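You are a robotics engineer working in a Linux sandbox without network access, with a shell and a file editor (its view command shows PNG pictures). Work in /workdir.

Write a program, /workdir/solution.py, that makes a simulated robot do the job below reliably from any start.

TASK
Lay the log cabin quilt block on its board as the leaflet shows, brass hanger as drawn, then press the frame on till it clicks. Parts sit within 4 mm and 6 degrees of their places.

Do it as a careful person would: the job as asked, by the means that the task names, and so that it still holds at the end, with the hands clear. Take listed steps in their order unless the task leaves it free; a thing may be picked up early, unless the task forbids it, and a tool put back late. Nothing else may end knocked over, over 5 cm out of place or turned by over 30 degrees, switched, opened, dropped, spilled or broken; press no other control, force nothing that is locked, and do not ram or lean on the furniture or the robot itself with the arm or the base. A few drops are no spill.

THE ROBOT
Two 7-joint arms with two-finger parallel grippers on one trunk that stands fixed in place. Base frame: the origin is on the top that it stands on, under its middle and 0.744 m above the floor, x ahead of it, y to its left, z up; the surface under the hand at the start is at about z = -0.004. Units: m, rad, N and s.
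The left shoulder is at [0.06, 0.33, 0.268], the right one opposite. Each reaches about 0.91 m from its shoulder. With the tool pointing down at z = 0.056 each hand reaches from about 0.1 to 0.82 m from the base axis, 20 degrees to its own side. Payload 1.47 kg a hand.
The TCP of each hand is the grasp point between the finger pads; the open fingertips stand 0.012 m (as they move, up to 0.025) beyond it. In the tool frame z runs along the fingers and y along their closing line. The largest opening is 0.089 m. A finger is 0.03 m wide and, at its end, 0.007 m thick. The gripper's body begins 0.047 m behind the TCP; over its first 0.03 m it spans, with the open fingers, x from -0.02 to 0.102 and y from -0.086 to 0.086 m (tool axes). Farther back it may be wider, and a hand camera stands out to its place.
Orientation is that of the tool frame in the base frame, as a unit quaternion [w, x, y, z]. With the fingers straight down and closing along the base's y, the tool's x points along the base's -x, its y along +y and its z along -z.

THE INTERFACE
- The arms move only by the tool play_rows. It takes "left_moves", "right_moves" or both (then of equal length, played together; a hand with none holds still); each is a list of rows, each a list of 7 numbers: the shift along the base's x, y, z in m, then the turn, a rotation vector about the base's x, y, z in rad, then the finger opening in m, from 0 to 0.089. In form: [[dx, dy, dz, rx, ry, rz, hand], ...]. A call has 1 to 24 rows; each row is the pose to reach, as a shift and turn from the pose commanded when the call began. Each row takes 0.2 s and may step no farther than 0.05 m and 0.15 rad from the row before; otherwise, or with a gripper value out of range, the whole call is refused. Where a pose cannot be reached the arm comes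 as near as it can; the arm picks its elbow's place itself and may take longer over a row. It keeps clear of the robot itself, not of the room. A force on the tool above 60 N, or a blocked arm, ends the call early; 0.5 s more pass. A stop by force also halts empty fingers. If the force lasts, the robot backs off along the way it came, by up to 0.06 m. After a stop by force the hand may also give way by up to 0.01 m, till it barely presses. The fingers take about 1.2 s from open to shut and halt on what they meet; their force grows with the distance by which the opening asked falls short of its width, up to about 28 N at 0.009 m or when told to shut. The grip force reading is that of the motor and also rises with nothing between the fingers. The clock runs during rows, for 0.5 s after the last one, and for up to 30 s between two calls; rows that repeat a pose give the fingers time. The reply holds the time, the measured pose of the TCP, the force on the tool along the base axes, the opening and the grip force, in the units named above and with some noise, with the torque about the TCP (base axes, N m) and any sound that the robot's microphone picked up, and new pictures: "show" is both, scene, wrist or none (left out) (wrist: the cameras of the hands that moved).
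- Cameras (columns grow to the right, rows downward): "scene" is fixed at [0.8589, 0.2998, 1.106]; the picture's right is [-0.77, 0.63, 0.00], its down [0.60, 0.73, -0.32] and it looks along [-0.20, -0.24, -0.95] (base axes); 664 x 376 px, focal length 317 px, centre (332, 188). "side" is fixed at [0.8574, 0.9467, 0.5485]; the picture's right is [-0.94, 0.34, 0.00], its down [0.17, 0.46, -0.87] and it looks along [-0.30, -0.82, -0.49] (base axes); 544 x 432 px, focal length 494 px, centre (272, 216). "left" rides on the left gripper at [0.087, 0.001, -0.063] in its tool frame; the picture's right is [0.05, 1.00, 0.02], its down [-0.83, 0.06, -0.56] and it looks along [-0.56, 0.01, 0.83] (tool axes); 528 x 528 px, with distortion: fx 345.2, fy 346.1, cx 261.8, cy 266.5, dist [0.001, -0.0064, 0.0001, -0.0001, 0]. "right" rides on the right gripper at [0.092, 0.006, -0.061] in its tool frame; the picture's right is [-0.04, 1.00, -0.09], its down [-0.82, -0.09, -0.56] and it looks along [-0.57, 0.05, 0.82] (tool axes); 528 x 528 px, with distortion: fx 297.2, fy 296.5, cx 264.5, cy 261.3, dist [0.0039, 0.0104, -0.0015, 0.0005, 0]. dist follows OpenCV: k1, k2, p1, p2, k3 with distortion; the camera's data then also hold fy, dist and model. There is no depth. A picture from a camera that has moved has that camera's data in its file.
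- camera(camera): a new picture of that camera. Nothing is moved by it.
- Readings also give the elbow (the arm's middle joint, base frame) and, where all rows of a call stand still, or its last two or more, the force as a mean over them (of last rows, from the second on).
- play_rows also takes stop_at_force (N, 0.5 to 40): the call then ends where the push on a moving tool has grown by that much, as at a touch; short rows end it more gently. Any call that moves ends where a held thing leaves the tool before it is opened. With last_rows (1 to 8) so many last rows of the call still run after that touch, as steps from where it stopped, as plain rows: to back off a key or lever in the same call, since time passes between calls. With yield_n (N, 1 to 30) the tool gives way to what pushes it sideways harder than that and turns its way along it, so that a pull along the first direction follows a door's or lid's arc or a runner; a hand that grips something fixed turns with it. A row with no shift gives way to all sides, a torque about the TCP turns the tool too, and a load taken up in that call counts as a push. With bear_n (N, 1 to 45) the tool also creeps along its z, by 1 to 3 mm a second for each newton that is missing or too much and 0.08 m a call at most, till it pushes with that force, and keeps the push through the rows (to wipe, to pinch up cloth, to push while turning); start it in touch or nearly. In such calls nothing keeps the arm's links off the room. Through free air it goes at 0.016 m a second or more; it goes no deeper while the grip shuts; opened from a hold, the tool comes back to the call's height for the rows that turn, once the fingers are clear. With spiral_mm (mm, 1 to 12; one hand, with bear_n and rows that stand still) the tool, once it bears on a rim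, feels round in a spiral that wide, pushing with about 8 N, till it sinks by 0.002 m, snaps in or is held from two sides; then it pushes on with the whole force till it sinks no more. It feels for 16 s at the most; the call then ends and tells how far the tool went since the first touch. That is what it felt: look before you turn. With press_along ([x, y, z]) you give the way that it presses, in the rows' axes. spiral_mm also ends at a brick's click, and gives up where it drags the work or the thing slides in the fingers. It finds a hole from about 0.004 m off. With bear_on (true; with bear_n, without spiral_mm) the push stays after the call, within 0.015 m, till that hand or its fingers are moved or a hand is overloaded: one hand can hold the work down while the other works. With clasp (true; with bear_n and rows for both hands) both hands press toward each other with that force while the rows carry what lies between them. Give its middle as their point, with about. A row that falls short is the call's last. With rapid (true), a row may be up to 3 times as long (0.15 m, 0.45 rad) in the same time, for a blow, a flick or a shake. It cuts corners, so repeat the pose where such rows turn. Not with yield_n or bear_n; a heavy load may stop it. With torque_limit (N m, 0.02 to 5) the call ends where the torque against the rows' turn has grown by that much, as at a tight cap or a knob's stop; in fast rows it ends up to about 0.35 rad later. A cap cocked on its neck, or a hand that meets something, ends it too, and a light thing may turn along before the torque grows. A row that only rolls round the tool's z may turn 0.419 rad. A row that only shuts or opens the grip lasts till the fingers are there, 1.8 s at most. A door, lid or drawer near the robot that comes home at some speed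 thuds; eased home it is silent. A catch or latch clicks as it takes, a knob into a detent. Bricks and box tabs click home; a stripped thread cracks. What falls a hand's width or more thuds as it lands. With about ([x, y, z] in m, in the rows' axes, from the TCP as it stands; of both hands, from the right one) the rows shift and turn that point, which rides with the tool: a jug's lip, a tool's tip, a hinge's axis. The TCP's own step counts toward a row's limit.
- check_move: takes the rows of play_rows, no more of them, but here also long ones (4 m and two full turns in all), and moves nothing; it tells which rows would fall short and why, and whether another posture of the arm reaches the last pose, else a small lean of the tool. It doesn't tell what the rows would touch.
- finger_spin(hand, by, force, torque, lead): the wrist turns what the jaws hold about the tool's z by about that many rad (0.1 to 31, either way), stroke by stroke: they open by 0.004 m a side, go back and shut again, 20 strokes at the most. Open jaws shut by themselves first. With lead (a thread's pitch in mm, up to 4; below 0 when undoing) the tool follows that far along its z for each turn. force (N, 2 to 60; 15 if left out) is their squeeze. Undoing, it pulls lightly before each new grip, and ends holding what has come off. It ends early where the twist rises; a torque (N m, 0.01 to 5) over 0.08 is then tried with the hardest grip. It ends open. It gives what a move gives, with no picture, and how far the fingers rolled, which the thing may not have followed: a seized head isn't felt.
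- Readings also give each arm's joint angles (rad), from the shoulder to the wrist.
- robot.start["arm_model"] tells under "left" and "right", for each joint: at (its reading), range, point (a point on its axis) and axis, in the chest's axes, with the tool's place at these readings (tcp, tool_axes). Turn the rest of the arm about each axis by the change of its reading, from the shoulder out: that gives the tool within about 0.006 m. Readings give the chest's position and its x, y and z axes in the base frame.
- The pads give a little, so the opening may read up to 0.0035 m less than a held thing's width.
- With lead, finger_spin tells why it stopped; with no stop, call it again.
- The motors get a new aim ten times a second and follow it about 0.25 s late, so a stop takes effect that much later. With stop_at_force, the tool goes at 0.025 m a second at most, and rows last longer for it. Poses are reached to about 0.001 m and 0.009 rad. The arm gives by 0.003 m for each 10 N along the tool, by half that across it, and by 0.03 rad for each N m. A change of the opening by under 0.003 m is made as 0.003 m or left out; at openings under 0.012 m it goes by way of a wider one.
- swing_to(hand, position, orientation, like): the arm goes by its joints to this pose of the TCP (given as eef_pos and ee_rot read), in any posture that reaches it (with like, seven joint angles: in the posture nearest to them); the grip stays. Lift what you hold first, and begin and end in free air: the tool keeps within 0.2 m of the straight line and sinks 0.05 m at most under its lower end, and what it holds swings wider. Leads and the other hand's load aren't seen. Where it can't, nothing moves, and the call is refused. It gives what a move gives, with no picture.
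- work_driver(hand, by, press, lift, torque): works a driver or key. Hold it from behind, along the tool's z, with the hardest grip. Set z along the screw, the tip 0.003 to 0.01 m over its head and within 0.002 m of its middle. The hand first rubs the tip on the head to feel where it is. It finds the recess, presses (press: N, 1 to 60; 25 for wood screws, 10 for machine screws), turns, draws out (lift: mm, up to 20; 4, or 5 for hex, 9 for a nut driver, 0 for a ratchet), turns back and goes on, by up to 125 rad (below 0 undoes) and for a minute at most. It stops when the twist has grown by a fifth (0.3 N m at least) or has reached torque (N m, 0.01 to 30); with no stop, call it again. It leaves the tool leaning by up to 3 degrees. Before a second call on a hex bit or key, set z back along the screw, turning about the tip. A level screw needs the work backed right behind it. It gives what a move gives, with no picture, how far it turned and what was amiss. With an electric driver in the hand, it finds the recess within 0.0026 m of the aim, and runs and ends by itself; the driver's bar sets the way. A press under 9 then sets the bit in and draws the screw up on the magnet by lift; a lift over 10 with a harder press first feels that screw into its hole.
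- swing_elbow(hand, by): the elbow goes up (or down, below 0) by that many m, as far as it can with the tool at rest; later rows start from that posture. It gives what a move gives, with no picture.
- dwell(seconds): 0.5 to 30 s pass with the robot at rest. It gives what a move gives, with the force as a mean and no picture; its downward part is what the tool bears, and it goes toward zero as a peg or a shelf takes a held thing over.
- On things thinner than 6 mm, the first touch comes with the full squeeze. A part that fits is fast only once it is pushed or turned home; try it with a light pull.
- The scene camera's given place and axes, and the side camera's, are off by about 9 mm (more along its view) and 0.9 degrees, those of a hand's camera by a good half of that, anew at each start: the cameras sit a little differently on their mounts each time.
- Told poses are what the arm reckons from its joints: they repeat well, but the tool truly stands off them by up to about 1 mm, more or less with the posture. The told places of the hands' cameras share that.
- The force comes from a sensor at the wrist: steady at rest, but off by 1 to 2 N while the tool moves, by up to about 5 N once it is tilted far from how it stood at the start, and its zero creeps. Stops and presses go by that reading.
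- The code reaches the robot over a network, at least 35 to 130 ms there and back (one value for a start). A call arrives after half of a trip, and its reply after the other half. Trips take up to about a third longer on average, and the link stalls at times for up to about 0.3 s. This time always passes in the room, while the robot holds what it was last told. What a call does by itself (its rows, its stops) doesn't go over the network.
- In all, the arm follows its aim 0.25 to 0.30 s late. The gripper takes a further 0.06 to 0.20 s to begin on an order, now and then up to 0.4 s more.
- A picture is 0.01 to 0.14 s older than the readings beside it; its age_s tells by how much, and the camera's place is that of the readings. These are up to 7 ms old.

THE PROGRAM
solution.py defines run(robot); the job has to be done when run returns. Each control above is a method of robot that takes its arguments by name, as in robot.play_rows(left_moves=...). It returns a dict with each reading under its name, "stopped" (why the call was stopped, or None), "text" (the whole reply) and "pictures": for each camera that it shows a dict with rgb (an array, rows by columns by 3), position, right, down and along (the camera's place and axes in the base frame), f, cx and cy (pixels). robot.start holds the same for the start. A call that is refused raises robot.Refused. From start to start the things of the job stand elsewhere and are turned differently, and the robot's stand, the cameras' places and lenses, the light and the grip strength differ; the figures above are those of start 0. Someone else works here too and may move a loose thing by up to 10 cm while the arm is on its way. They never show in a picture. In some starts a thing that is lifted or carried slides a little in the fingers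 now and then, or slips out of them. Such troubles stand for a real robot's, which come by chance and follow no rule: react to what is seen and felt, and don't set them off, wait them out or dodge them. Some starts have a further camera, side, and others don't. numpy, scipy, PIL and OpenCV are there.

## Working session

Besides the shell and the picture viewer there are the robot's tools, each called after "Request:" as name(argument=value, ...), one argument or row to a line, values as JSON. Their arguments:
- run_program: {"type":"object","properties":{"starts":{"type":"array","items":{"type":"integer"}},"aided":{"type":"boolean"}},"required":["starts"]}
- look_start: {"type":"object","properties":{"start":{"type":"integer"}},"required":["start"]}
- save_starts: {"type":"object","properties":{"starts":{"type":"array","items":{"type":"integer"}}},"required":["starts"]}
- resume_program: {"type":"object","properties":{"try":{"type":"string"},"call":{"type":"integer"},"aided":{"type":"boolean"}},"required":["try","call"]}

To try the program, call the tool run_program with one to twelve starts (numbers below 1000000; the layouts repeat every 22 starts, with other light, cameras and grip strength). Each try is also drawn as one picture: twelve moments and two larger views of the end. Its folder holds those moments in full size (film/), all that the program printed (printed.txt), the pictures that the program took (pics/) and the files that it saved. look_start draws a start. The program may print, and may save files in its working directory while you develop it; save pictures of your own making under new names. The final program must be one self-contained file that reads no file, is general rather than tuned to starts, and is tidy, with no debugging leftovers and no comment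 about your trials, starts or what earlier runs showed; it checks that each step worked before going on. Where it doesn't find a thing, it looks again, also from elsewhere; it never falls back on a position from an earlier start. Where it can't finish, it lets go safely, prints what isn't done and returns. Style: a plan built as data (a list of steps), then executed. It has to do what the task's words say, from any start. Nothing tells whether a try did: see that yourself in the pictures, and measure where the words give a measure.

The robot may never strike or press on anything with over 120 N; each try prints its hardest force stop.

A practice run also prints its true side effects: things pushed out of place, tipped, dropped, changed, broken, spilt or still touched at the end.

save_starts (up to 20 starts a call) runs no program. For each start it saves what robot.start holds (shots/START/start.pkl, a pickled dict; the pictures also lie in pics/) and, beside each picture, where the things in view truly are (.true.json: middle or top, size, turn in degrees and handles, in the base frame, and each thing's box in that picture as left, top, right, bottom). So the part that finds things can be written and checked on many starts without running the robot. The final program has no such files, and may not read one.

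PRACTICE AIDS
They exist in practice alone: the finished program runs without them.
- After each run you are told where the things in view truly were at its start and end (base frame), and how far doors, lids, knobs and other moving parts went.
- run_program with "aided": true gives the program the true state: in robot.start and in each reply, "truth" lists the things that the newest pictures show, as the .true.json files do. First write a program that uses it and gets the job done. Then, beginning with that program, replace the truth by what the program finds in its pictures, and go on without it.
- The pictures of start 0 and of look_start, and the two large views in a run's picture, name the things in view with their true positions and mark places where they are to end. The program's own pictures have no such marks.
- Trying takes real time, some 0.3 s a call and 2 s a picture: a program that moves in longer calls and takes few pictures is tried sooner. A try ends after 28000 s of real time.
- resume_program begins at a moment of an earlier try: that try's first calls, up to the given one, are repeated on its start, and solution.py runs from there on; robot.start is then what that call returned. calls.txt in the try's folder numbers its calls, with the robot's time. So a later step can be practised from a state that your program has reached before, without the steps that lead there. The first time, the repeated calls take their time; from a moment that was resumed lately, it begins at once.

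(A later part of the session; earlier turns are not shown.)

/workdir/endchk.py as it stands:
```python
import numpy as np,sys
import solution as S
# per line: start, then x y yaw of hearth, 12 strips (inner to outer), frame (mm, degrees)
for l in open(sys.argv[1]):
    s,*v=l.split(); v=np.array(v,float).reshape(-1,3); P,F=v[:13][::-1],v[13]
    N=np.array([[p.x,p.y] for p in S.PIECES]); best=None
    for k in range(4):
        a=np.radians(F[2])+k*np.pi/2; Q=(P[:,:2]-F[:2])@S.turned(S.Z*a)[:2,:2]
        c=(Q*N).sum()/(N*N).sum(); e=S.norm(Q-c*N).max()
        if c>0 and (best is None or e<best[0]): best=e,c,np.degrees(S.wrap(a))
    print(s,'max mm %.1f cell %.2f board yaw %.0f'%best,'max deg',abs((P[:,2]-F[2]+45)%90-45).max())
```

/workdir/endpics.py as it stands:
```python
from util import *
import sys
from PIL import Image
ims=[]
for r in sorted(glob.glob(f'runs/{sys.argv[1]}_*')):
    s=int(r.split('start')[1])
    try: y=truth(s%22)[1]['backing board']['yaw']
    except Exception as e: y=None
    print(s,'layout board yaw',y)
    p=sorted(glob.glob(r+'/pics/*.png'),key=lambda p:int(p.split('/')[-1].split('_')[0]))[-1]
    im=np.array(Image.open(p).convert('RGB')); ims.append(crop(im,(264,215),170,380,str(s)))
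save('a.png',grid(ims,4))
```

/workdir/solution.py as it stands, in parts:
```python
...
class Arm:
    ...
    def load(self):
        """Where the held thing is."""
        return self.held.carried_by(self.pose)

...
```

View /workdir/v/a.png

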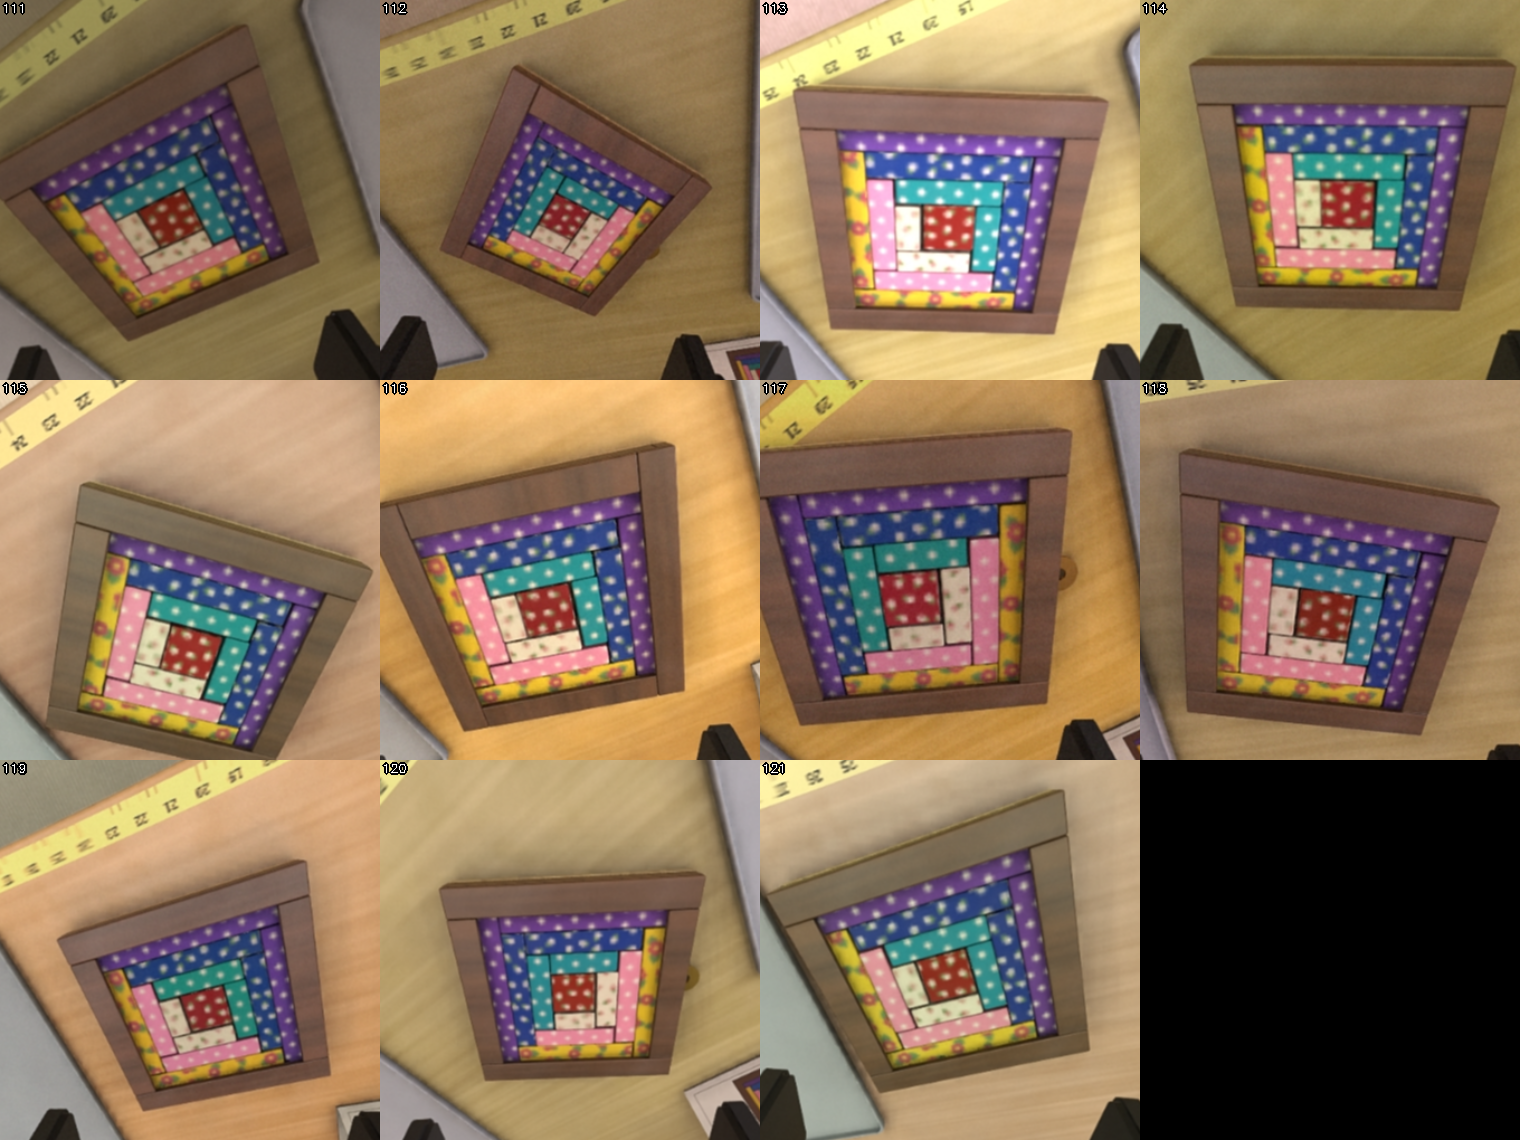

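View /workdir/v/b.png

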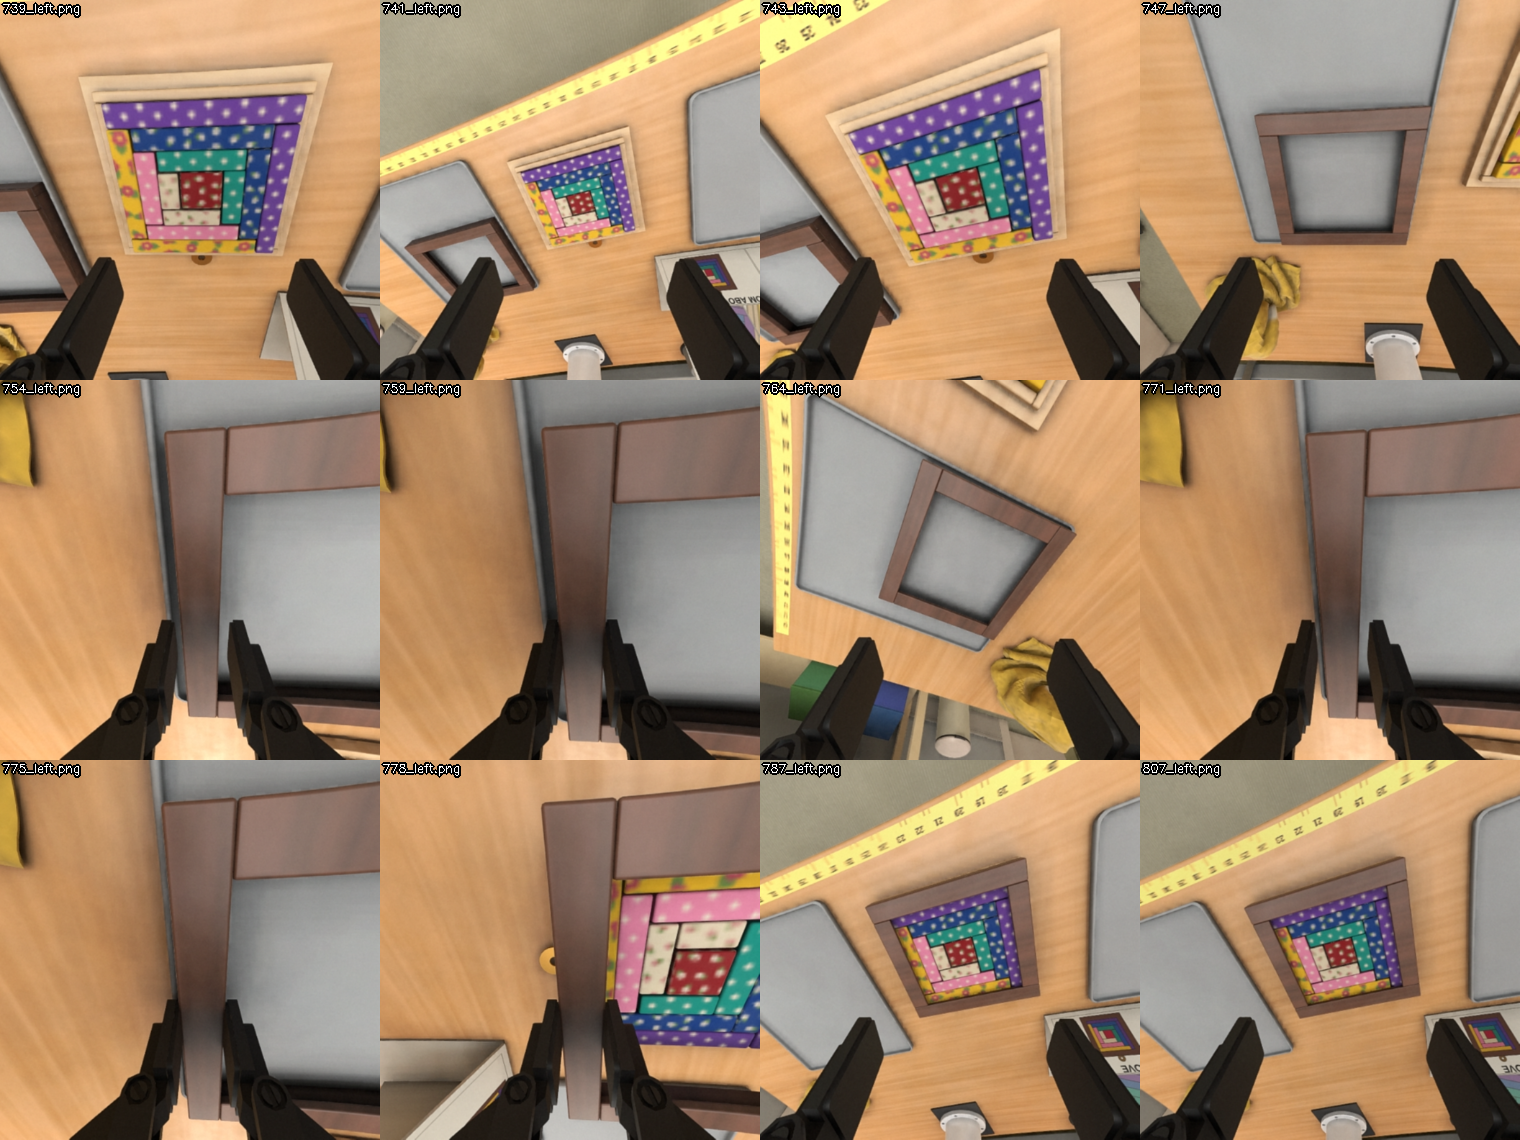

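Request:
run_program(
  starts=[122,123,124,125,126,127,128,129,130,131,132],
)

```text
start 122: the program ran to its end; ended at 2001 s after 943 calls; force stops 0; side effects: none; picture: runs/041_start122/film.png
truly, at the start (base frame, m): hearth square middle [0.678, -0.218, 0.005], turned -57.0 degrees; quilt strip middle [0.589, 0.653, 0.001], turned 97.0 degrees; quilt strip middle [0.672, 0.421, 0.005], turned -115.0 degrees; quilt strip middle [0.539, -0.088, 0.005], turned 114.0 degrees; quilt strip middle [0.489, -0.23, 0.005], turned -74.0 degrees; quilt strip middle [0.677, -0.057, 0.005], turned 93.0 degrees; quilt strip middle [0.464, -0.114, 0.005], turned -69.0 degrees; quilt strip middle [0.716, -0.172, 0.005], turned -50.0 degrees; quilt strip middle [0.662, 0.537, 0.005], turned -81.0 degrees; quilt strip middle [0.557, -0.207, 0.005], turned -79.0 degrees; quilt strip middle [0.629, -0.086, 0.005], turned 98.0 degrees; quilt strip middle [0.607, 0.452, 0.005], turned -78.0 degrees; quilt strip middle [0.592, -0.146, 0.005], turned -87.0 degrees; block frame middle [0.458, 0.48, 0.009], turned -81.0 degrees; leaflet middle [0.257, -0.185, 0.125], turned 102.0 degrees; backing board middle [0.56, 0.165, 0.003], turned 120.0 degrees
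truly, at the end (base frame, m): hearth square middle [0.576, 0.171, 0.014], turned 32.0 degrees; quilt strip middle [0.557, 0.199, 0.014], turned 31.0 degrees; quilt strip middle [0.541, 0.163, 0.014], turned 121.0 degrees; quilt strip middle [0.583, 0.138, 0.014], turned -149.0 degrees; quilt strip middle [0.603, 0.187, 0.014], turned -59.0 degrees; quilt strip middle [0.547, 0.217, 0.014], turned -149.0 degrees; quilt strip middle [0.523, 0.152, 0.014], turned -59.0 degrees; quilt strip middle [0.594, 0.12, 0.014], turned -149.0 degrees; quilt strip middle [0.621, 0.198, 0.014], turned 121.0 degrees; quilt strip middle [0.537, 0.235, 0.014], turned -149.0 degrees; quilt strip middle [0.505, 0.142, 0.014], turned 121.0 degrees; quilt strip middle [0.604, 0.102, 0.014], turned 31.0 degrees; quilt strip middle [0.639, 0.209, 0.014], turned 121.0 degrees; block frame middle [0.575, 0.171, 0.017], turned -59.0 degrees; yellow t-shirt middle [0.189, 0.594, 0.024], its own corners (two of the hem, then the upper outer ends) [[0.267, 0.607, -0.006], [0.196, 0.591, -0.006], [0.13, 0.687, -0.007], [0.252, 0.524, -0.007]], the middle of its top edge [0.103, 0.608, -0.003], 20% lying open
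Couldn't lay the purple 8 x 1 piece yet: it slid in the fingers
Couldn't lay the yellow 7 x 1 piece yet: nothing was felt there
Couldn't lay the blue 6 x 1 piece yet: it slid in the fingers
Couldn't lay the teal 3 x 1 piece yet: it slid in the fingers
Couldn't lay the cream 3 x 1 piece yet: it slid in the fingers
The block is laid and the frame has clicked on.

start 123: the program ran to its end; ended at 1500 s after 747 calls; force stops 0; side effects: none; picture: runs/041_start123/film.png
truly, at the start (base frame, m): hearth square middle [0.624, -0.341, 0.011], turned 114.0 degrees; quilt strip middle [0.639, 0.467, 0.011], turned 94.0 degrees; quilt strip middle [0.518, -0.187, 0.011], turned 84.0 degrees; quilt strip middle [0.7, 0.28, 0.011], turned -67.0 degrees; quilt strip middle [0.472, -0.307, 0.011], turned -92.0 degrees; quilt strip middle [0.656, -0.16, 0.011], turned -90.0 degrees; quilt strip middle [0.682, -0.287, 0.011], turned -67.0 degrees; quilt strip middle [0.467, -0.176, 0.011], turned -88.0 degrees; quilt strip middle [0.662, 0.548, 0.007], turned 179.0 degrees; quilt strip middle [0.511, -0.293, 0.011], turned -89.0 degrees; quilt strip middle [0.652, 0.332, 0.011], turned 96.0 degrees; quilt strip middle [0.606, -0.216, 0.011], turned 102.0 degrees; quilt strip middle [0.567, -0.244, 0.011], turned -85.0 degrees; block frame middle [0.526, 0.348, 0.014], turned -82.0 degrees; leaflet middle [0.254, -0.249, 0.132], turned 92.0 degrees; backing board middle [0.573, 0.057, 0.009], turned 72.0 degrees
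truly, at the end (base frame, m): hearth square middle [0.583, 0.047, 0.019], turned 74.0 degrees; quilt strip middle [0.591, 0.076, 0.019], turned -16.0 degrees; quilt strip middle [0.558, 0.065, 0.019], turned 74.0 degrees; quilt strip middle [0.566, 0.021, 0.019], turned -16.0 degrees; quilt strip middle [0.612, 0.039, 0.019], turned -106.0 degrees; quilt strip middle [0.597, 0.094, 0.019], turned 164.0 degrees; quilt strip middle [0.54, 0.07, 0.019], turned 74.0 degrees; quilt strip middle [0.56, 0.003, 0.019], turned 164.0 degrees; quilt strip middle [0.63, 0.034, 0.019], turned 74.0 degrees; quilt strip middle [0.603, 0.112, 0.019], turned 164.0 degrees; quilt strip middle [0.521, 0.075, 0.019], turned 74.0 degrees; quilt strip middle [0.555, -0.015, 0.019], turned 164.0 degrees; quilt strip middle [0.648, 0.028, 0.019], turned 74.0 degrees; block frame middle [0.583, 0.047, 0.022], turned -107.0 degrees; yellow t-shirt middle [0.241, 0.52, 0.032], its own corners (two of the hem, then the upper outer ends) [[0.32, 0.525, 0.001], [0.248, 0.516, 0.001], [0.191, 0.618, 0.001], [0.297, 0.444, 0.001]], the middle of its top edge [0.157, 0.541, 0.005], 20% lying open
Couldn't lay the yellow 7 x 1 piece yet: the fingers had no room beside it
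The block is laid and the frame has clicked on.

start 124: the program ran to its end; ended at 1295 s after 657 calls; force stops 0; side effects: none; picture: runs/041_start124/film.png
truly, at the start (base frame, m): hearth square middle [0.599, -0.31, 0.011], turned -74.0 degrees; quilt strip middle [0.502, 0.618, 0.007], turned -155.0 degrees; quilt strip middle [0.62, 0.327, 0.011], turned 70.0 degrees; quilt strip middle [0.493, -0.151, 0.011], turned 90.0 degrees; quilt strip middle [0.627, -0.157, 0.011], turned 106.0 degrees; quilt strip middle [0.441, -0.299, 0.011], turned 93.0 degrees; quilt strip middle [0.642, -0.301, 0.011], turned -79.0 degrees; quilt strip middle [0.425, -0.157, 0.011], turned 107.0 degrees; quilt strip middle [0.511, -0.287, 0.011], turned 126.0 degrees; quilt strip middle [0.623, 0.456, 0.011], turned 85.0 degrees; quilt strip middle [0.582, 0.389, 0.011], turned 86.0 degrees; quilt strip middle [0.592, -0.171, 0.011], turned 110.0 degrees; quilt strip middle [0.546, -0.208, 0.011], turned -86.0 degrees; block frame middle [0.458, 0.451, 0.014], turned -97.0 degrees; leaflet middle [0.253, -0.27, 0.131], turned 88.0 degrees; backing board middle [0.495, 0.048, 0.009], turned 96.0 degrees
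truly, at the end (base frame, m): hearth square middle [0.509, 0.049, 0.019], turned -84.0 degrees; quilt strip middle [0.504, 0.08, 0.019], turned -174.0 degrees; quilt strip middle [0.476, 0.055, 0.019], turned -84.0 degrees; quilt strip middle [0.502, 0.017, 0.019], turned 6.0 degrees; quilt strip middle [0.539, 0.053, 0.019], turned -84.0 degrees; quilt strip middle [0.502, 0.1, 0.019], turned 6.0 degrees; quilt strip middle [0.456, 0.054, 0.019], turned 96.0 degrees; quilt strip middle [0.503, -0.003, 0.019], turned 6.0 degrees; quilt strip middle [0.559, 0.056, 0.019], turned -84.0 degrees; quilt strip middle [0.5, 0.12, 0.019], turned 6.0 degrees; quilt strip middle [0.436, 0.052, 0.019], turned -84.0 degrees; quilt strip middle [0.506, -0.022, 0.019], turned -174.0 degrees; quilt strip middle [0.578, 0.057, 0.019], turned -84.0 degrees; block frame middle [0.508, 0.049, 0.022], turned -84.0 degrees; yellow t-shirt middle [0.204, 0.561, 0.031], its own corners (two of the hem, then the upper outer ends) [[0.283, 0.568, 0.0], [0.211, 0.557, 0.0], [0.152, 0.658, 0.0], [0.261, 0.486, 0.0]], the middle of its top edge [0.12, 0.581, 0.004], 20% lying open
The block is laid and the frame has clicked on.

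start 125: the program ran to its end; ended at 1536 s after 768 calls; force stops 0; side effects: none; picture: runs/041_start125/film.png
truly, at the start (base frame, m): hearth square middle [0.574, -0.306, 0.009], turned 173.0 degrees; quilt strip middle [0.524, 0.601, 0.004], turned -165.0 degrees; quilt strip middle [0.633, 0.37, 0.009], turned -64.0 degrees; quilt strip middle [0.484, -0.153, 0.009], turned 105.0 degrees; quilt strip middle [0.614, -0.112, 0.009], turned 110.0 degrees; quilt strip middle [0.444, -0.278, 0.009], turned 83.0 degrees; quilt strip middle [0.646, -0.243, 0.009], turned -95.0 degrees; quilt strip middle [0.411, -0.156, 0.009], turned -80.0 degrees; quilt strip middle [0.489, -0.263, 0.009], turned -83.0 degrees; quilt strip middle [0.617, 0.495, 0.009], turned -98.0 degrees; quilt strip middle [0.57, 0.409, 0.009], turned 97.0 degrees; quilt strip middle [0.581, -0.169, 0.009], turned 103.0 degrees; quilt strip middle [0.526, -0.19, 0.009], turned -89.0 degrees; block frame middle [0.432, 0.416, 0.012], turned -83.0 degrees; leaflet middle [0.244, -0.238, 0.129], turned 104.0 degrees; strip tray middle [0.533, -0.206, 0.003], turned 97.0 degrees
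truly, at the end (base frame, m): hearth square middle [0.547, 0.105, 0.017], turned -142.0 degrees; quilt strip middle [0.526, 0.13, 0.017], turned -142.0 degrees; quilt strip middle [0.514, 0.094, 0.017], turned -52.0 degrees; quilt strip middle [0.557, 0.074, 0.017], turned -142.0 degrees; quilt strip middle [0.571, 0.124, 0.017], turned 128.0 degrees; quilt strip middle [0.514, 0.147, 0.017], turned 38.0 degrees; quilt strip middle [0.498, 0.081, 0.017], turned 128.0 degrees; quilt strip middle [0.569, 0.058, 0.017], turned 38.0 degrees; quilt strip middle [0.587, 0.136, 0.017], turned 128.0 degrees; quilt strip middle [0.502, 0.163, 0.017], turned -142.0 degrees; quilt strip middle [0.482, 0.069, 0.017], turned 128.0 degrees; quilt strip middle [0.581, 0.042, 0.017], turned -142.0 degrees; quilt strip middle [0.602, 0.15, 0.017], turned -52.0 degrees; block frame middle [0.545, 0.105, 0.02], turned -52.0 degrees; yellow t-shirt middle [0.147, 0.548, 0.028], its own corners (two of the hem, then the upper outer ends) [[0.225, 0.561, -0.002], [0.154, 0.544, -0.003], [0.088, 0.64, -0.003], [0.21, 0.477, -0.003]], the middle of its top edge [0.061, 0.561, 0.001], 20% lying open
Couldn't lay the purple 8 x 1 piece yet: it isn't under the fingers
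Couldn't lay the cream 3 x 1 piece yet: it slid in the fingers
Couldn't set the frame on yet: it slid in the fingers
The block is laid and the frame has clicked on.

start 126: the program ran to its end; ended at 1467 s after 715 calls; force stops 0; side effects: none; picture: runs/041_start126/film.png
truly, at the start (base frame, m): hearth square middle [0.566, -0.149, 0.012], turned -114.0 degrees; quilt strip middle [0.612, 0.76, 0.008], turned 18.0 degrees; quilt strip middle [0.694, 0.487, 0.012], turned 112.0 degrees; quilt strip middle [0.513, 0.026, 0.012], turned -124.0 degrees; quilt strip middle [0.657, -0.014, 0.012], turned 70.0 degrees; quilt strip middle [0.432, -0.092, 0.012], turned 85.0 degrees; quilt strip middle [0.622, -0.148, 0.012], turned -115.0 degrees; quilt strip middle [0.451, 0.038, 0.012], turned -98.0 degrees; quilt strip middle [0.475, -0.121, 0.012], turned 65.0 degrees; quilt strip middle [0.678, 0.645, 0.012], turned 93.0 degrees; quilt strip middle [0.598, -0.044, 0.012], turned -97.0 degrees; quilt strip middle [0.645, 0.531, 0.012], turned -83.0 degrees; quilt strip middle [0.543, -0.046, 0.012], turned -98.0 degrees; block frame middle [0.495, 0.562, 0.015], turned 7.0 degrees; leaflet middle [0.232, 0.002, 0.133], turned 73.0 degrees; strip tray middle [0.537, -0.059, 0.006], turned 79.0 degrees
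truly, at the end (base frame, m): hearth square middle [0.612, 0.229, 0.019], turned -107.0 degrees; quilt strip middle [0.619, 0.258, 0.019], turned -17.0 degrees; quilt strip middle [0.586, 0.247, 0.019], turned -107.0 degrees; quilt strip middle [0.595, 0.204, 0.019], turned 163.0 degrees; quilt strip middle [0.64, 0.221, 0.019], turned -107.0 degrees; quilt strip middle [0.625, 0.276, 0.019], turned 163.0 degrees; quilt strip middle [0.569, 0.253, 0.019], turned 73.0 degrees; quilt strip middle [0.589, 0.186, 0.019], turned -16.0 degrees; quilt strip middle [0.657, 0.216, 0.019], turned -107.0 degrees; quilt strip middle [0.631, 0.294, 0.019], turned -17.0 degrees; quilt strip middle [0.551, 0.258, 0.019], turned 73.0 degrees; quilt strip middle [0.584, 0.169, 0.019], turned 164.0 degrees; quilt strip middle [0.675, 0.211, 0.019], turned 73.0 degrees; block frame middle [0.611, 0.23, 0.022], turned -17.0 degrees; yellow t-shirt middle [0.222, 0.717, 0.032], its own corners (two of the hem, then the upper outer ends) [[0.301, 0.725, 0.001], [0.23, 0.713, 0.001], [0.169, 0.814, 0.001], [0.28, 0.642, 0.001]], the middle of its top edge [0.138, 0.736, 0.005], 20% lying open
Couldn't lay the blue 5 x 1 piece yet: the board isn't where it was
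The block is laid and the frame has clicked on.

start 127: the program ran to its end; ended at 1354 s after 695 calls; force stops 0; side effects: none; picture: runs/041_start127/film.png
truly, at the start (base frame, m): hearth square middle [0.593, -0.341, 0.011], turned -94.0 degrees; quilt strip middle [0.586, 0.555, 0.007], turned 38.0 degrees; quilt strip middle [0.518, -0.179, 0.011], turned 93.0 degrees; quilt strip middle [0.698, 0.29, 0.011], turned -92.0 degrees; quilt strip middle [0.656, -0.218, 0.011], turned -113.0 degrees; quilt strip middle [0.435, -0.319, 0.011], turned -107.0 degrees; quilt strip middle [0.452, -0.18, 0.011], turned 78.0 degrees; quilt strip middle [0.652, -0.341, 0.011], turned -102.0 degrees; quilt strip middle [0.704, 0.439, 0.011], turned -91.0 degrees; quilt strip middle [0.498, -0.309, 0.011], turned -101.0 degrees; quilt strip middle [0.612, -0.209, 0.011], turned -102.0 degrees; quilt strip middle [0.649, 0.329, 0.011], turned -95.0 degrees; quilt strip middle [0.561, -0.238, 0.011], turned -106.0 degrees; block frame middle [0.51, 0.383, 0.015], turned -87.0 degrees; leaflet middle [0.269, -0.282, 0.132], turned 81.0 degrees; backing board middle [0.522, 0.033, 0.009], turned 82.0 degrees
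truly, at the end (base frame, m): hearth square middle [0.538, 0.027, 0.019], turned -98.0 degrees; quilt strip middle [0.541, 0.058, 0.019], turned -7.0 degrees; quilt strip middle [0.509, 0.04, 0.019], turned 83.0 degrees; quilt strip middle [0.524, -0.002, 0.019], turned -8.0 degrees; quilt strip middle [0.568, 0.024, 0.019], turned -98.0 degrees; quilt strip middle [0.544, 0.077, 0.019], turned 172.0 degrees; quilt strip middle [0.49, 0.043, 0.019], turned 83.0 degrees; quilt strip middle [0.521, -0.021, 0.019], turned 172.0 degrees; quilt strip middle [0.587, 0.021, 0.019], turned 82.0 degrees; quilt strip middle [0.547, 0.096, 0.019], turned 172.0 degrees; quilt strip middle [0.47, 0.047, 0.019], turned -97.0 degrees; quilt strip middle [0.519, -0.041, 0.019], turned 172.0 degrees; quilt strip middle [0.606, 0.018, 0.019], turned -98.0 degrees; block frame middle [0.537, 0.027, 0.023], turned -98.0 degrees; yellow t-shirt middle [0.263, 0.547, 0.031], its own corners (two of the hem, then the upper outer ends) [[0.342, 0.549, 0.001], [0.27, 0.542, 0.001], [0.217, 0.647, 0.0], [0.315, 0.468, 0.0]], the middle of its top edge [0.18, 0.572, 0.004], 20% lying open
Couldn't lay the purple 7 x 1 piece yet: it isn't under the fingers
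Couldn't lay the purple 7 x 1 piece yet: the fingers had no room beside it
The block is laid and the frame has clicked on.

start 128: the program ran to its end; ended at 1464 s after 727 calls; force stops 0; side effects: none; picture: runs/041_start128/film.png
truly, at the start (base frame, m): hearth square middle [0.577, -0.162, 0.005], turned -116.0 degrees; quilt strip middle [0.542, 0.613, 0.005], turned 99.0 degrees; quilt strip middle [0.462, -0.008, 0.005], turned -76.0 degrees; quilt strip middle [0.571, 0.446, 0.005], turned 90.0 degrees; quilt strip middle [0.401, -0.138, 0.005], turned -93.0 degrees; quilt strip middle [0.619, -0.016, 0.005], turned 90.0 degrees; quilt strip middle [0.426, -0.025, 0.005], turned 98.0 degrees; quilt strip middle [0.636, -0.127, 0.005], turned 81.0 degrees; quilt strip middle [0.474, -0.12, 0.005], turned -94.0 degrees; quilt strip middle [0.584, 0.563, 0.005], turned -84.0 degrees; quilt strip middle [0.561, -0.043, 0.005], turned -84.0 degrees; quilt strip middle [0.53, 0.496, 0.005], turned -89.0 degrees; quilt strip middle [0.524, -0.079, 0.005], turned -89.0 degrees; block frame middle [0.405, 0.532, 0.008], turned -89.0 degrees; strip tray middle [0.524, -0.079, -0.002], turned 91.0 degrees; backing board middle [0.506, 0.237, 0.002], turned 107.0 degrees
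truly, at the end (base frame, m): hearth square middle [0.522, 0.232, 0.013], turned 19.0 degrees; quilt strip middle [0.511, 0.263, 0.013], turned 18.0 degrees; quilt strip middle [0.487, 0.231, 0.013], turned -72.0 degrees; quilt strip middle [0.523, 0.198, 0.013], turned 18.0 degrees; quilt strip middle [0.553, 0.242, 0.013], turned -72.0 degrees; quilt strip middle [0.505, 0.283, 0.013], turned -162.0 degrees; quilt strip middle [0.468, 0.225, 0.013], turned 108.0 degrees; quilt strip middle [0.528, 0.178, 0.013], turned 18.0 degrees; quilt strip middle [0.572, 0.25, 0.013], turned -72.0 degrees; quilt strip middle [0.499, 0.303, 0.013], turned -162.0 degrees; quilt strip middle [0.448, 0.218, 0.013], turned -72.0 degrees; quilt strip middle [0.535, 0.159, 0.013], turned -162.0 degrees; quilt strip middle [0.592, 0.256, 0.013], turned -72.0 degrees; block frame middle [0.521, 0.232, 0.017], turned -72.0 degrees; yellow t-shirt middle [0.143, 0.664, 0.024], its own corners (two of the hem, then the upper outer ends) [[0.221, 0.675, -0.007], [0.15, 0.661, -0.007], [0.086, 0.759, -0.007], [0.203, 0.592, -0.007]], the middle of its top edge [0.057, 0.68, -0.003], 20% lying open; frame tray middle [0.452, 0.532, -0.002], turned 91.0 degrees
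Couldn't lay the purple 7 x 1 piece yet: the fingers had no room beside it
The block is laid and the frame has clicked on.

start 129: the program ran to its end; ended at 1462 s after 758 calls; force stops 0; side effects: none; picture: runs/041_start129/film.png
truly, at the start (base frame, m): hearth square middle [0.281, -0.669, 0.008], turned -96.0 degrees; quilt strip middle [0.346, 0.273, 0.005], turned -179.0 degrees; quilt strip middle [0.221, -0.486, 0.008], turned -91.0 degrees; quilt strip middle [0.345, 0.023, 0.009], turned -88.0 degrees; quilt strip middle [0.351, -0.481, 0.008], turned 83.0 degrees; quilt strip middle [0.145, -0.601, 0.008], turned 93.0 degrees; quilt strip middle [0.165, -0.482, 0.008], turned -66.0 degrees; quilt strip middle [0.344, -0.643, 0.008], turned 75.0 degrees; quilt strip middle [0.207, -0.595, 0.008], turned 78.0 degrees; quilt strip middle [0.329, 0.142, 0.009], turned -66.0 degrees; quilt strip middle [0.295, -0.51, 0.008], turned 83.0 degrees; quilt strip middle [0.297, 0.063, 0.009], turned -81.0 degrees; quilt strip middle [0.252, -0.554, 0.008], turned -97.0 degrees; block frame middle [0.16, 0.086, 0.012], turned -86.0 degrees; leaflet middle [-0.077, -0.618, 0.13], turned 88.0 degrees; backing board middle [0.291, -0.215, 0.007], turned 125.0 degrees
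truly, at the end (base frame, m): hearth square middle [0.303, -0.216, 0.016], turned -53.0 degrees; quilt strip middle [0.286, -0.192, 0.016], turned -142.0 degrees; quilt strip middle [0.275, -0.227, 0.016], turned -52.0 degrees; quilt strip middle [0.314, -0.244, 0.016], turned -142.0 degrees; quilt strip middle [0.327, -0.198, 0.016], turned 128.0 degrees; quilt strip middle [0.275, -0.178, 0.016], turned -142.0 degrees; quilt strip middle [0.261, -0.238, 0.016], turned -52.0 degrees; quilt strip middle [0.327, -0.258, 0.016], turned -142.0 degrees; quilt strip middle [0.341, -0.187, 0.016], turned 128.0 degrees; quilt strip middle [0.263, -0.164, 0.016], turned 38.0 degrees; quilt strip middle [0.246, -0.249, 0.016], turned 128.0 degrees; quilt strip middle [0.338, -0.273, 0.016], turned -142.0 degrees; quilt strip middle [0.355, -0.175, 0.016], turned -52.0 degrees; block frame middle [0.304, -0.216, 0.019], turned -52.0 degrees; strip tray middle [0.252, -0.554, 0.003], turned 83.0 degrees
Couldn't lay the yellow 6 x 1 piece yet: it slid in the fingers
Couldn't lay the red 2 x 2 piece yet: it slid in the fingers
The block is laid and the frame has clicked on.

start 130: the program ran to its end; ended at 1347 s after 690 calls; force stops 0; side effects: none; picture: runs/041_start130/film.png
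truly, at the start (base frame, m): hearth square middle [0.563, -0.401, 0.011], turned 172.0 degrees; quilt strip middle [0.644, 0.512, 0.007], turned -42.0 degrees; quilt strip middle [0.699, 0.24, 0.011], turned -122.0 degrees; quilt strip middle [0.52, -0.227, 0.011], turned 73.0 degrees; quilt strip middle [0.421, -0.318, 0.011], turned -91.0 degrees; quilt strip middle [0.653, -0.239, 0.011], turned -94.0 degrees; quilt strip middle [0.637, -0.389, 0.016], turned 58.0 degrees; quilt strip middle [0.469, -0.209, 0.011], turned -118.0 degrees; quilt strip middle [0.488, -0.324, 0.011], turned -94.0 degrees; quilt strip middle [0.687, 0.396, 0.011], turned -87.0 degrees; quilt strip middle [0.623, 0.264, 0.011], turned 84.0 degrees; quilt strip middle [0.586, -0.292, 0.011], turned 70.0 degrees; quilt strip middle [0.538, -0.294, 0.011], turned -104.0 degrees; block frame middle [0.489, 0.335, 0.014], turned -93.0 degrees; leaflet middle [0.258, -0.217, 0.132], turned 85.0 degrees; backing board middle [0.572, 0.019, 0.009], turned 77.0 degrees
truly, at the end (base frame, m): hearth square middle [0.58, 0.013, 0.019], turned 168.0 degrees; quilt strip middle [0.585, 0.042, 0.019], turned -12.0 degrees; quilt strip middle [0.553, 0.028, 0.019], turned 78.0 degrees; quilt strip middle [0.564, -0.014, 0.019], turned -12.0 degrees; quilt strip middle [0.608, 0.007, 0.019], turned -102.0 degrees; quilt strip middle [0.59, 0.06, 0.019], turned 168.0 degrees; quilt strip middle [0.534, 0.033, 0.019], turned 78.0 degrees; quilt strip middle [0.56, -0.032, 0.019], turned 168.0 degrees; quilt strip middle [0.627, 0.003, 0.019], turned -102.0 degrees; quilt strip middle [0.594, 0.078, 0.019], turned 168.0 degrees; quilt strip middle [0.516, 0.036, 0.019], turned -102.0 degrees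; quilt strip middle [0.556, -0.051, 0.019], turned -12.0 degrees; quilt strip middle [0.645, -0.001, 0.019], turned -102.0 degrees; block frame middle [0.58, 0.013, 0.022], turned -102.0 degrees; yellow t-shirt middle [0.255, 0.503, 0.031], its own corners (two of the hem, then the upper outer ends) [[0.335, 0.503, 0.001], [0.262, 0.499, 0.001], [0.212, 0.604, 0.0], [0.305, 0.423, 0.0]], the middle of its top edge [0.173, 0.531, 0.004], 20% lying open
Couldn't set the frame on yet: the left arm didn't arrive (stopped in row 4 (left hand): the held thing left the tool; the commanded pose is now the measured one)
The block is laid and the frame has clicked on.

start 131: the program ran to its end; ended at 1526 s after 752 calls; force stops 0; side effects: none; picture: runs/041_start131/film.png
truly, at the start (base frame, m): hearth square middle [0.653, -0.177, 0.003], turned -82.0 degrees; quilt strip middle [0.591, 0.765, -0.001], turned 16.0 degrees; quilt strip middle [0.626, 0.462, 0.003], turned -79.0 degrees; quilt strip middle [0.508, -0.024, 0.003], turned 101.0 degrees; quilt strip middle [0.67, -0.024, 0.003], turned -90.0 degrees; quilt strip middle [0.502, -0.187, 0.003], turned -68.0 degrees; quilt strip middle [0.701, -0.127, 0.003], turned 117.0 degrees; quilt strip middle [0.46, -0.034, 0.003], turned -80.0 degrees; quilt strip middle [0.596, 0.633, 0.003], turned 112.0 degrees; quilt strip middle [0.556, -0.12, 0.003], turned -68.0 degrees; quilt strip middle [0.567, 0.5, 0.003], turned 82.0 degrees; quilt strip middle [0.624, -0.036, 0.003], turned 100.0 degrees; quilt strip middle [0.595, -0.064, 0.003], turned -81.0 degrees; block frame middle [0.432, 0.551, 0.006], turned -86.0 degrees; backing board middle [0.465, 0.233, 0.001], turned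 58.0 degrees; leaflet middle [0.253, -0.171, 0.124], turned 86.0 degrees
truly, at the end (base frame, m): hearth square middle [0.478, 0.219, 0.011], turned -30.0 degrees; quilt strip middle [0.493, 0.247, 0.011], turned -30.0 degrees; quilt strip middle [0.455, 0.244, 0.011], turned 60.0 degrees; quilt strip middle [0.454, 0.199, 0.011], turned 150.0 degrees; quilt strip middle [0.503, 0.205, 0.011], turned 60.0 degrees; quilt strip middle [0.502, 0.264, 0.011], turned -30.0 degrees; quilt strip middle [0.439, 0.255, 0.011], turned 60.0 degrees; quilt strip middle [0.444, 0.182, 0.011], turned -30.0 degrees; quilt strip middle [0.52, 0.196, 0.011], turned -120.0 degrees; quilt strip middle [0.511, 0.281, 0.011], turned -30.0 degrees; quilt strip middle [0.422, 0.264, 0.011], turned 60.0 degrees; quilt strip middle [0.434, 0.166, 0.011], turned -30.0 degrees; quilt strip middle [0.537, 0.186, 0.011], turned 60.0 degrees; block frame middle [0.477, 0.221, 0.014], turned -120.0 degrees; yellow t-shirt middle [0.17, 0.664, 0.023], its own corners (two of the hem, then the upper outer ends) [[0.248, 0.678, -0.008], [0.178, 0.661, -0.008], [0.109, 0.756, -0.008], [0.234, 0.595, -0.008]], the middle of its top edge [0.084, 0.676, -0.004], 20% lying open
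The block is laid and the frame has clicked on.

start 132: the program ran to its end; ended at 1456 s after 743 calls; force stops 0; side effects: none; picture: runs/041_start132/film.png
truly, at the start (base frame, m): hearth square middle [0.629, -0.373, 0.009], turned 26.0 degrees; quilt strip middle [0.536, 0.537, 0.005], turned -121.0 degrees; quilt strip middle [0.636, 0.264, 0.008], turned 119.0 degrees; quilt strip middle [0.522, -0.21, 0.009], turned -82.0 degrees; quilt strip middle [0.683, -0.257, 0.009], turned -101.0 degrees; quilt strip middle [0.457, -0.383, 0.009], turned 87.0 degrees; quilt strip middle [0.695, -0.376, 0.009], turned -68.0 degrees; quilt strip middle [0.447, -0.23, 0.009], turned 99.0 degrees; quilt strip middle [0.523, -0.334, 0.009], turned -88.0 degrees; quilt strip middle [0.633, 0.384, 0.008], turned -83.0 degrees; quilt strip middle [0.628, -0.253, 0.009], turned -88.0 degrees; quilt strip middle [0.587, 0.298, 0.008], turned -97.0 degrees; quilt strip middle [0.562, -0.308, 0.009], turned -91.0 degrees; block frame middle [0.444, 0.367, 0.012], turned -94.0 degrees; leaflet middle [0.25, -0.281, 0.129], turned 99.0 degrees; strip tray middle [0.578, -0.305, 0.002], turned 90.0 degrees
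truly, at the end (base frame, m): hearth square middle [0.519, 0.004, 0.017], turned 4.0 degrees; quilt strip middle [0.516, 0.037, 0.017], turned -176.0 degrees; quilt strip middle [0.485, 0.012, 0.017], turned 95.0 degrees; quilt strip middle [0.51, -0.029, 0.017], turned -176.0 degrees; quilt strip middle [0.55, 0.008, 0.017], turned -86.0 degrees; quilt strip middle [0.514, 0.058, 0.017], turned -176.0 degrees; quilt strip middle [0.463, 0.012, 0.017], turned 94.0 degrees; quilt strip middle [0.511, -0.05, 0.017], turned -176.0 degrees; quilt strip middle [0.571, 0.008, 0.017], turned 94.0 degrees; quilt strip middle [0.513, 0.079, 0.017], turned 4.0 degrees; quilt strip middle [0.443, 0.009, 0.017], turned -86.0 degrees; quilt strip middle [0.513, -0.07, 0.017], turned -176.0 degrees; quilt strip middle [0.592, 0.01, 0.017], turned -86.0 degrees; block frame middle [0.518, 0.005, 0.021], turned -86.0 degrees; yellow t-shirt middle [0.191, 0.472, 0.028], its own corners (two of the hem, then the upper outer ends) [[0.27, 0.484, -0.002], [0.199, 0.468, -0.002], [0.133, 0.565, -0.003], [0.253, 0.4, -0.003]], the middle of its top edge [0.106, 0.486, 0.001], 20% lying open
Couldn't lay the purple 7 x 1 piece yet: it slid in the fingers
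Couldn't lay the yellow 7 x 1 piece yet: it slid in the fingers
Couldn't lay the blue 6 x 1 piece yet: it slid in the fingers
Couldn't lay the blue 5 x 1 piece yet: nothing was felt there
The block is laid and the frame has clicked on.
```

```bash
cd /workdir && cat > e041.txt <<'E'
122 576 171 32 557 199 31 541 163 121 583 138 -149 603 187 -59 547 217 -149 523 152 -59 594 120 -149 621 198 121 537 235 -149 505 142 121 604 102 31 639 209 121 575 171 -59
123 583 47 74 591 76 -16 558 65 74 566 21 -16 612 39 -106 597 94 164 540 70 74 560 3 164 630 34 74 603 112 164 521 75 74 555 -15 164 648 28 74 583 47 -107
124 509 49 -84 504 80 -174 476 55 -84 502 17 6 539 53 -84 502 100 6 456 54 96 503 -3 6 559 56 -84 500 120 6 436 52 -84 506 -22 -174 578 57 -84 508 49 -84
125 547 105 -142 526 130 -142 514 94 -52 557 74 -142 571 124 128 514 147 38 498 81 128 569 58 38 587 136 128 502 163 -142 482 69 128 581 42 -142 602 150 -52 545 105 -52
126 612 229 -107 619 258 -17 586 247 -107 595 204 163 640 221 -107 625 276 163 569 253 73 589 186 -16 657 216 -107 631 294 -17 551 258 73 584 169 164 675 211 73 611 230 -17
127 538 27 -98 541 58 -7 509 40 83 524 -2 -8 568 24 -98 544 77 172 490 43 83 521 -21 172 587 21 82 547 96 172 470 47 -97 519 -41 172 606 18 -98 537 27 -98
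128 522 232 19 511 263 18 487 231 -72 523 198 18 553 242 -72 505 283 -162 468 225 108 528 178 18 572 250 -72 499 303 -162 448 218 -72 535 159 -162 592 256 -72 521 232 -72
129 303 -216 -53 286 -192 -142 275 -227 -52 314 -244 -142 327 -198 128 275 -178 -142 261 -238 -52 327 -258 -142 341 -187 128 263 -164 38 246 -249 128 338 -273 -142 355 -175 -52 304 -216 -52
130 580 13 168 585 42 -12 553 28 78 564 -14 -12 608 7 -102 590 60 168 534 33 78 560 -32 168 627 3 -102 594 78 168 516 36 -102 556 -51 -12 645 -1 -102 580 13 -102
131 478 219 -30 493 247 -30 455 244 60 454 199 150 503 205 60 502 264 -30 439 255 60 444 182 -30 520 196 -120 511 281 -30 422 264 60 434 166 -30 537 186 60 477 221 -120
132 519 4 4 516 37 -176 485 12 95 510 -29 -176 550 8 -86 514 58 -176 463 12 94 511 -50 -176 571 8 94 513 79 4 443 9 -86 513 -70 -176 592 10 -86 518 5 -86
E
python endchk.py e041.txt; python endpics.py 041
python - <<'E'
import pickle,glob
for lay in 1,9,15,16,0:
    for r in sorted(glob.glob('runs/*_start*/log.pkl'))[::-1]:
        if int(r.split('start')[1].split('/')[0])%22==lay:
            y=[t['yaw'] for n,k,q in pickle.load(open(r,'rb')) for t in q.get('truth') or [] if t['name']=='backing board']
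            if y: print('layout',lay,'true board yaw',y[0]); break
E
cat runs/04[01]_*/printed.txt | sed 's/.*yet: //; s/.*\(the held thing left the tool\).*/\1/' | sort | uniq -c; echo tries with slides: $(grep -l slid runs/04[01]_*/printed.txt | wc -l); cmp solution.py runs/041_start132/solution.py && cmp solution.py runs/040_start111/solution.py && echo same; grep -niE "#.*(start [0-9]|trial|run [0-9]|debug|todo)" solution.py; grep -n "^\s*#" solution.py | cut -c1-150
```

```text
122 max mm 1.5 cell 21.40 board yaw 121 max deg 1.0
123 max mm 1.3 cell 19.40 board yaw 73 max deg 1.0
124 max mm 1.7 cell 20.39 board yaw 96 max deg 0.0
125 max mm 2.0 cell 20.71 board yaw 128 max deg 0.0
126 max mm 2.1 cell 19.07 board yaw 73 max deg 1.0
127 max mm 1.8 cell 19.92 board yaw 82 max deg 1.0
128 max mm 2.3 cell 21.28 board yaw 108 max deg 1.0
129 max mm 1.7 cell 18.92 board yaw 128 max deg 1.0
130 max mm 1.3 cell 19.25 board yaw 78 max deg 0.0
131 max mm 2.2 cell 19.87 board yaw 60 max deg 0.0
132 max mm 1.5 cell 21.34 board yaw 94 max deg 1.0
122 layout board yaw None
123 layout board yaw 72.0
124 layout board yaw 96.0
125 layout board yaw None
126 layout board yaw None
127 layout board yaw 82.0
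128 layout board yaw None
129 layout board yaw 125.0
130 layout board yaw 77.0
131 layout board yaw 58.0
132 layout board yaw 93.0
layout 1 true board yaw 83.0
layout 9 true board yaw 84.0
layout 15 true board yaw 127.0
layout 16 true board yaw 71.0
layout 0 true board yaw 93.0
     22 The block is laid and the frame has clicked on.
      1 it didn't go in
      1 it doesn't lie in its place
      2 it isn't under the fingers
     24 it slid in the fingers
      2 nothing was felt there
      1 the board isn't where it was
      5 the fingers had no room beside it
      2 the held thing left the tool
tries with slides: 9
same
14:# Nominal sizes in m; the set's common scale is measured on the board.
25:# The leaflet's block, in cells from the board's middle: x to the right, y toward the hanger.
26:# "out" points from a piece to the wall or neighbour that it lies against.
45:# Each fabric's mean tint (see tint()), how far light and cameras spread it, and how its print varies it.
61:# ---------------------------------------------------------------- geometry
93:# Samples along convex edges: the point, the edge's direction and its two faces' normals.
194:# ---------------------------------------------------------------- pictures and edge fitting
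243:# How freely refine() may shift, turn and rescale a body.
350:    # A print has edges too, so a silhouette is the outermost of the strong ones.
418:# ---------------------------------------------------------------- spotting things
525:    # A strip on its side is narrower, so the fabric may be missing along either edge.
613:# ---------------------------------------------------------------- the arms
617:# A finger's thickness from so far behind its tip.
619:# With the tool pointing down: the wrist's place from the TCP, and its longest way from the shoulder.
933:# ---------------------------------------------------------------- the job
940:# A part goes in this far clear of its neighbours, and is then moved this far past touching them.
943:# Where a piece lands on a neighbour, it is tried again by so much to the side.
945:# An end that rubs on its way down jams, so it backs off from its wall by one of these shares of its slack.
947:# Rolled by this angle, a strip that lay on its side falls flat.
950:# The reach that an arm must have to spare to pick a thing up, and to work it into its seat.
1087:    # ---- the board
1161:    # ---- the loose parts
1244:            # Part way in its seat, a piece doesn't stand out from a neighbour of the same fabric.
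1297:    # ---- picking up and putting down
1341:        # The pads turn the thing square to themselves and centre it.
1399:        # With the hand leaning, a fingertip edges a higher neighbour back and dips into the gap.
1425:    # ---- the block
1486:        # Beside another piece, the outer finger lands on that before the held one reaches the floor.
1535:    # ---- the frame
1617:# ---------------------------------------------------------------- the plan
```

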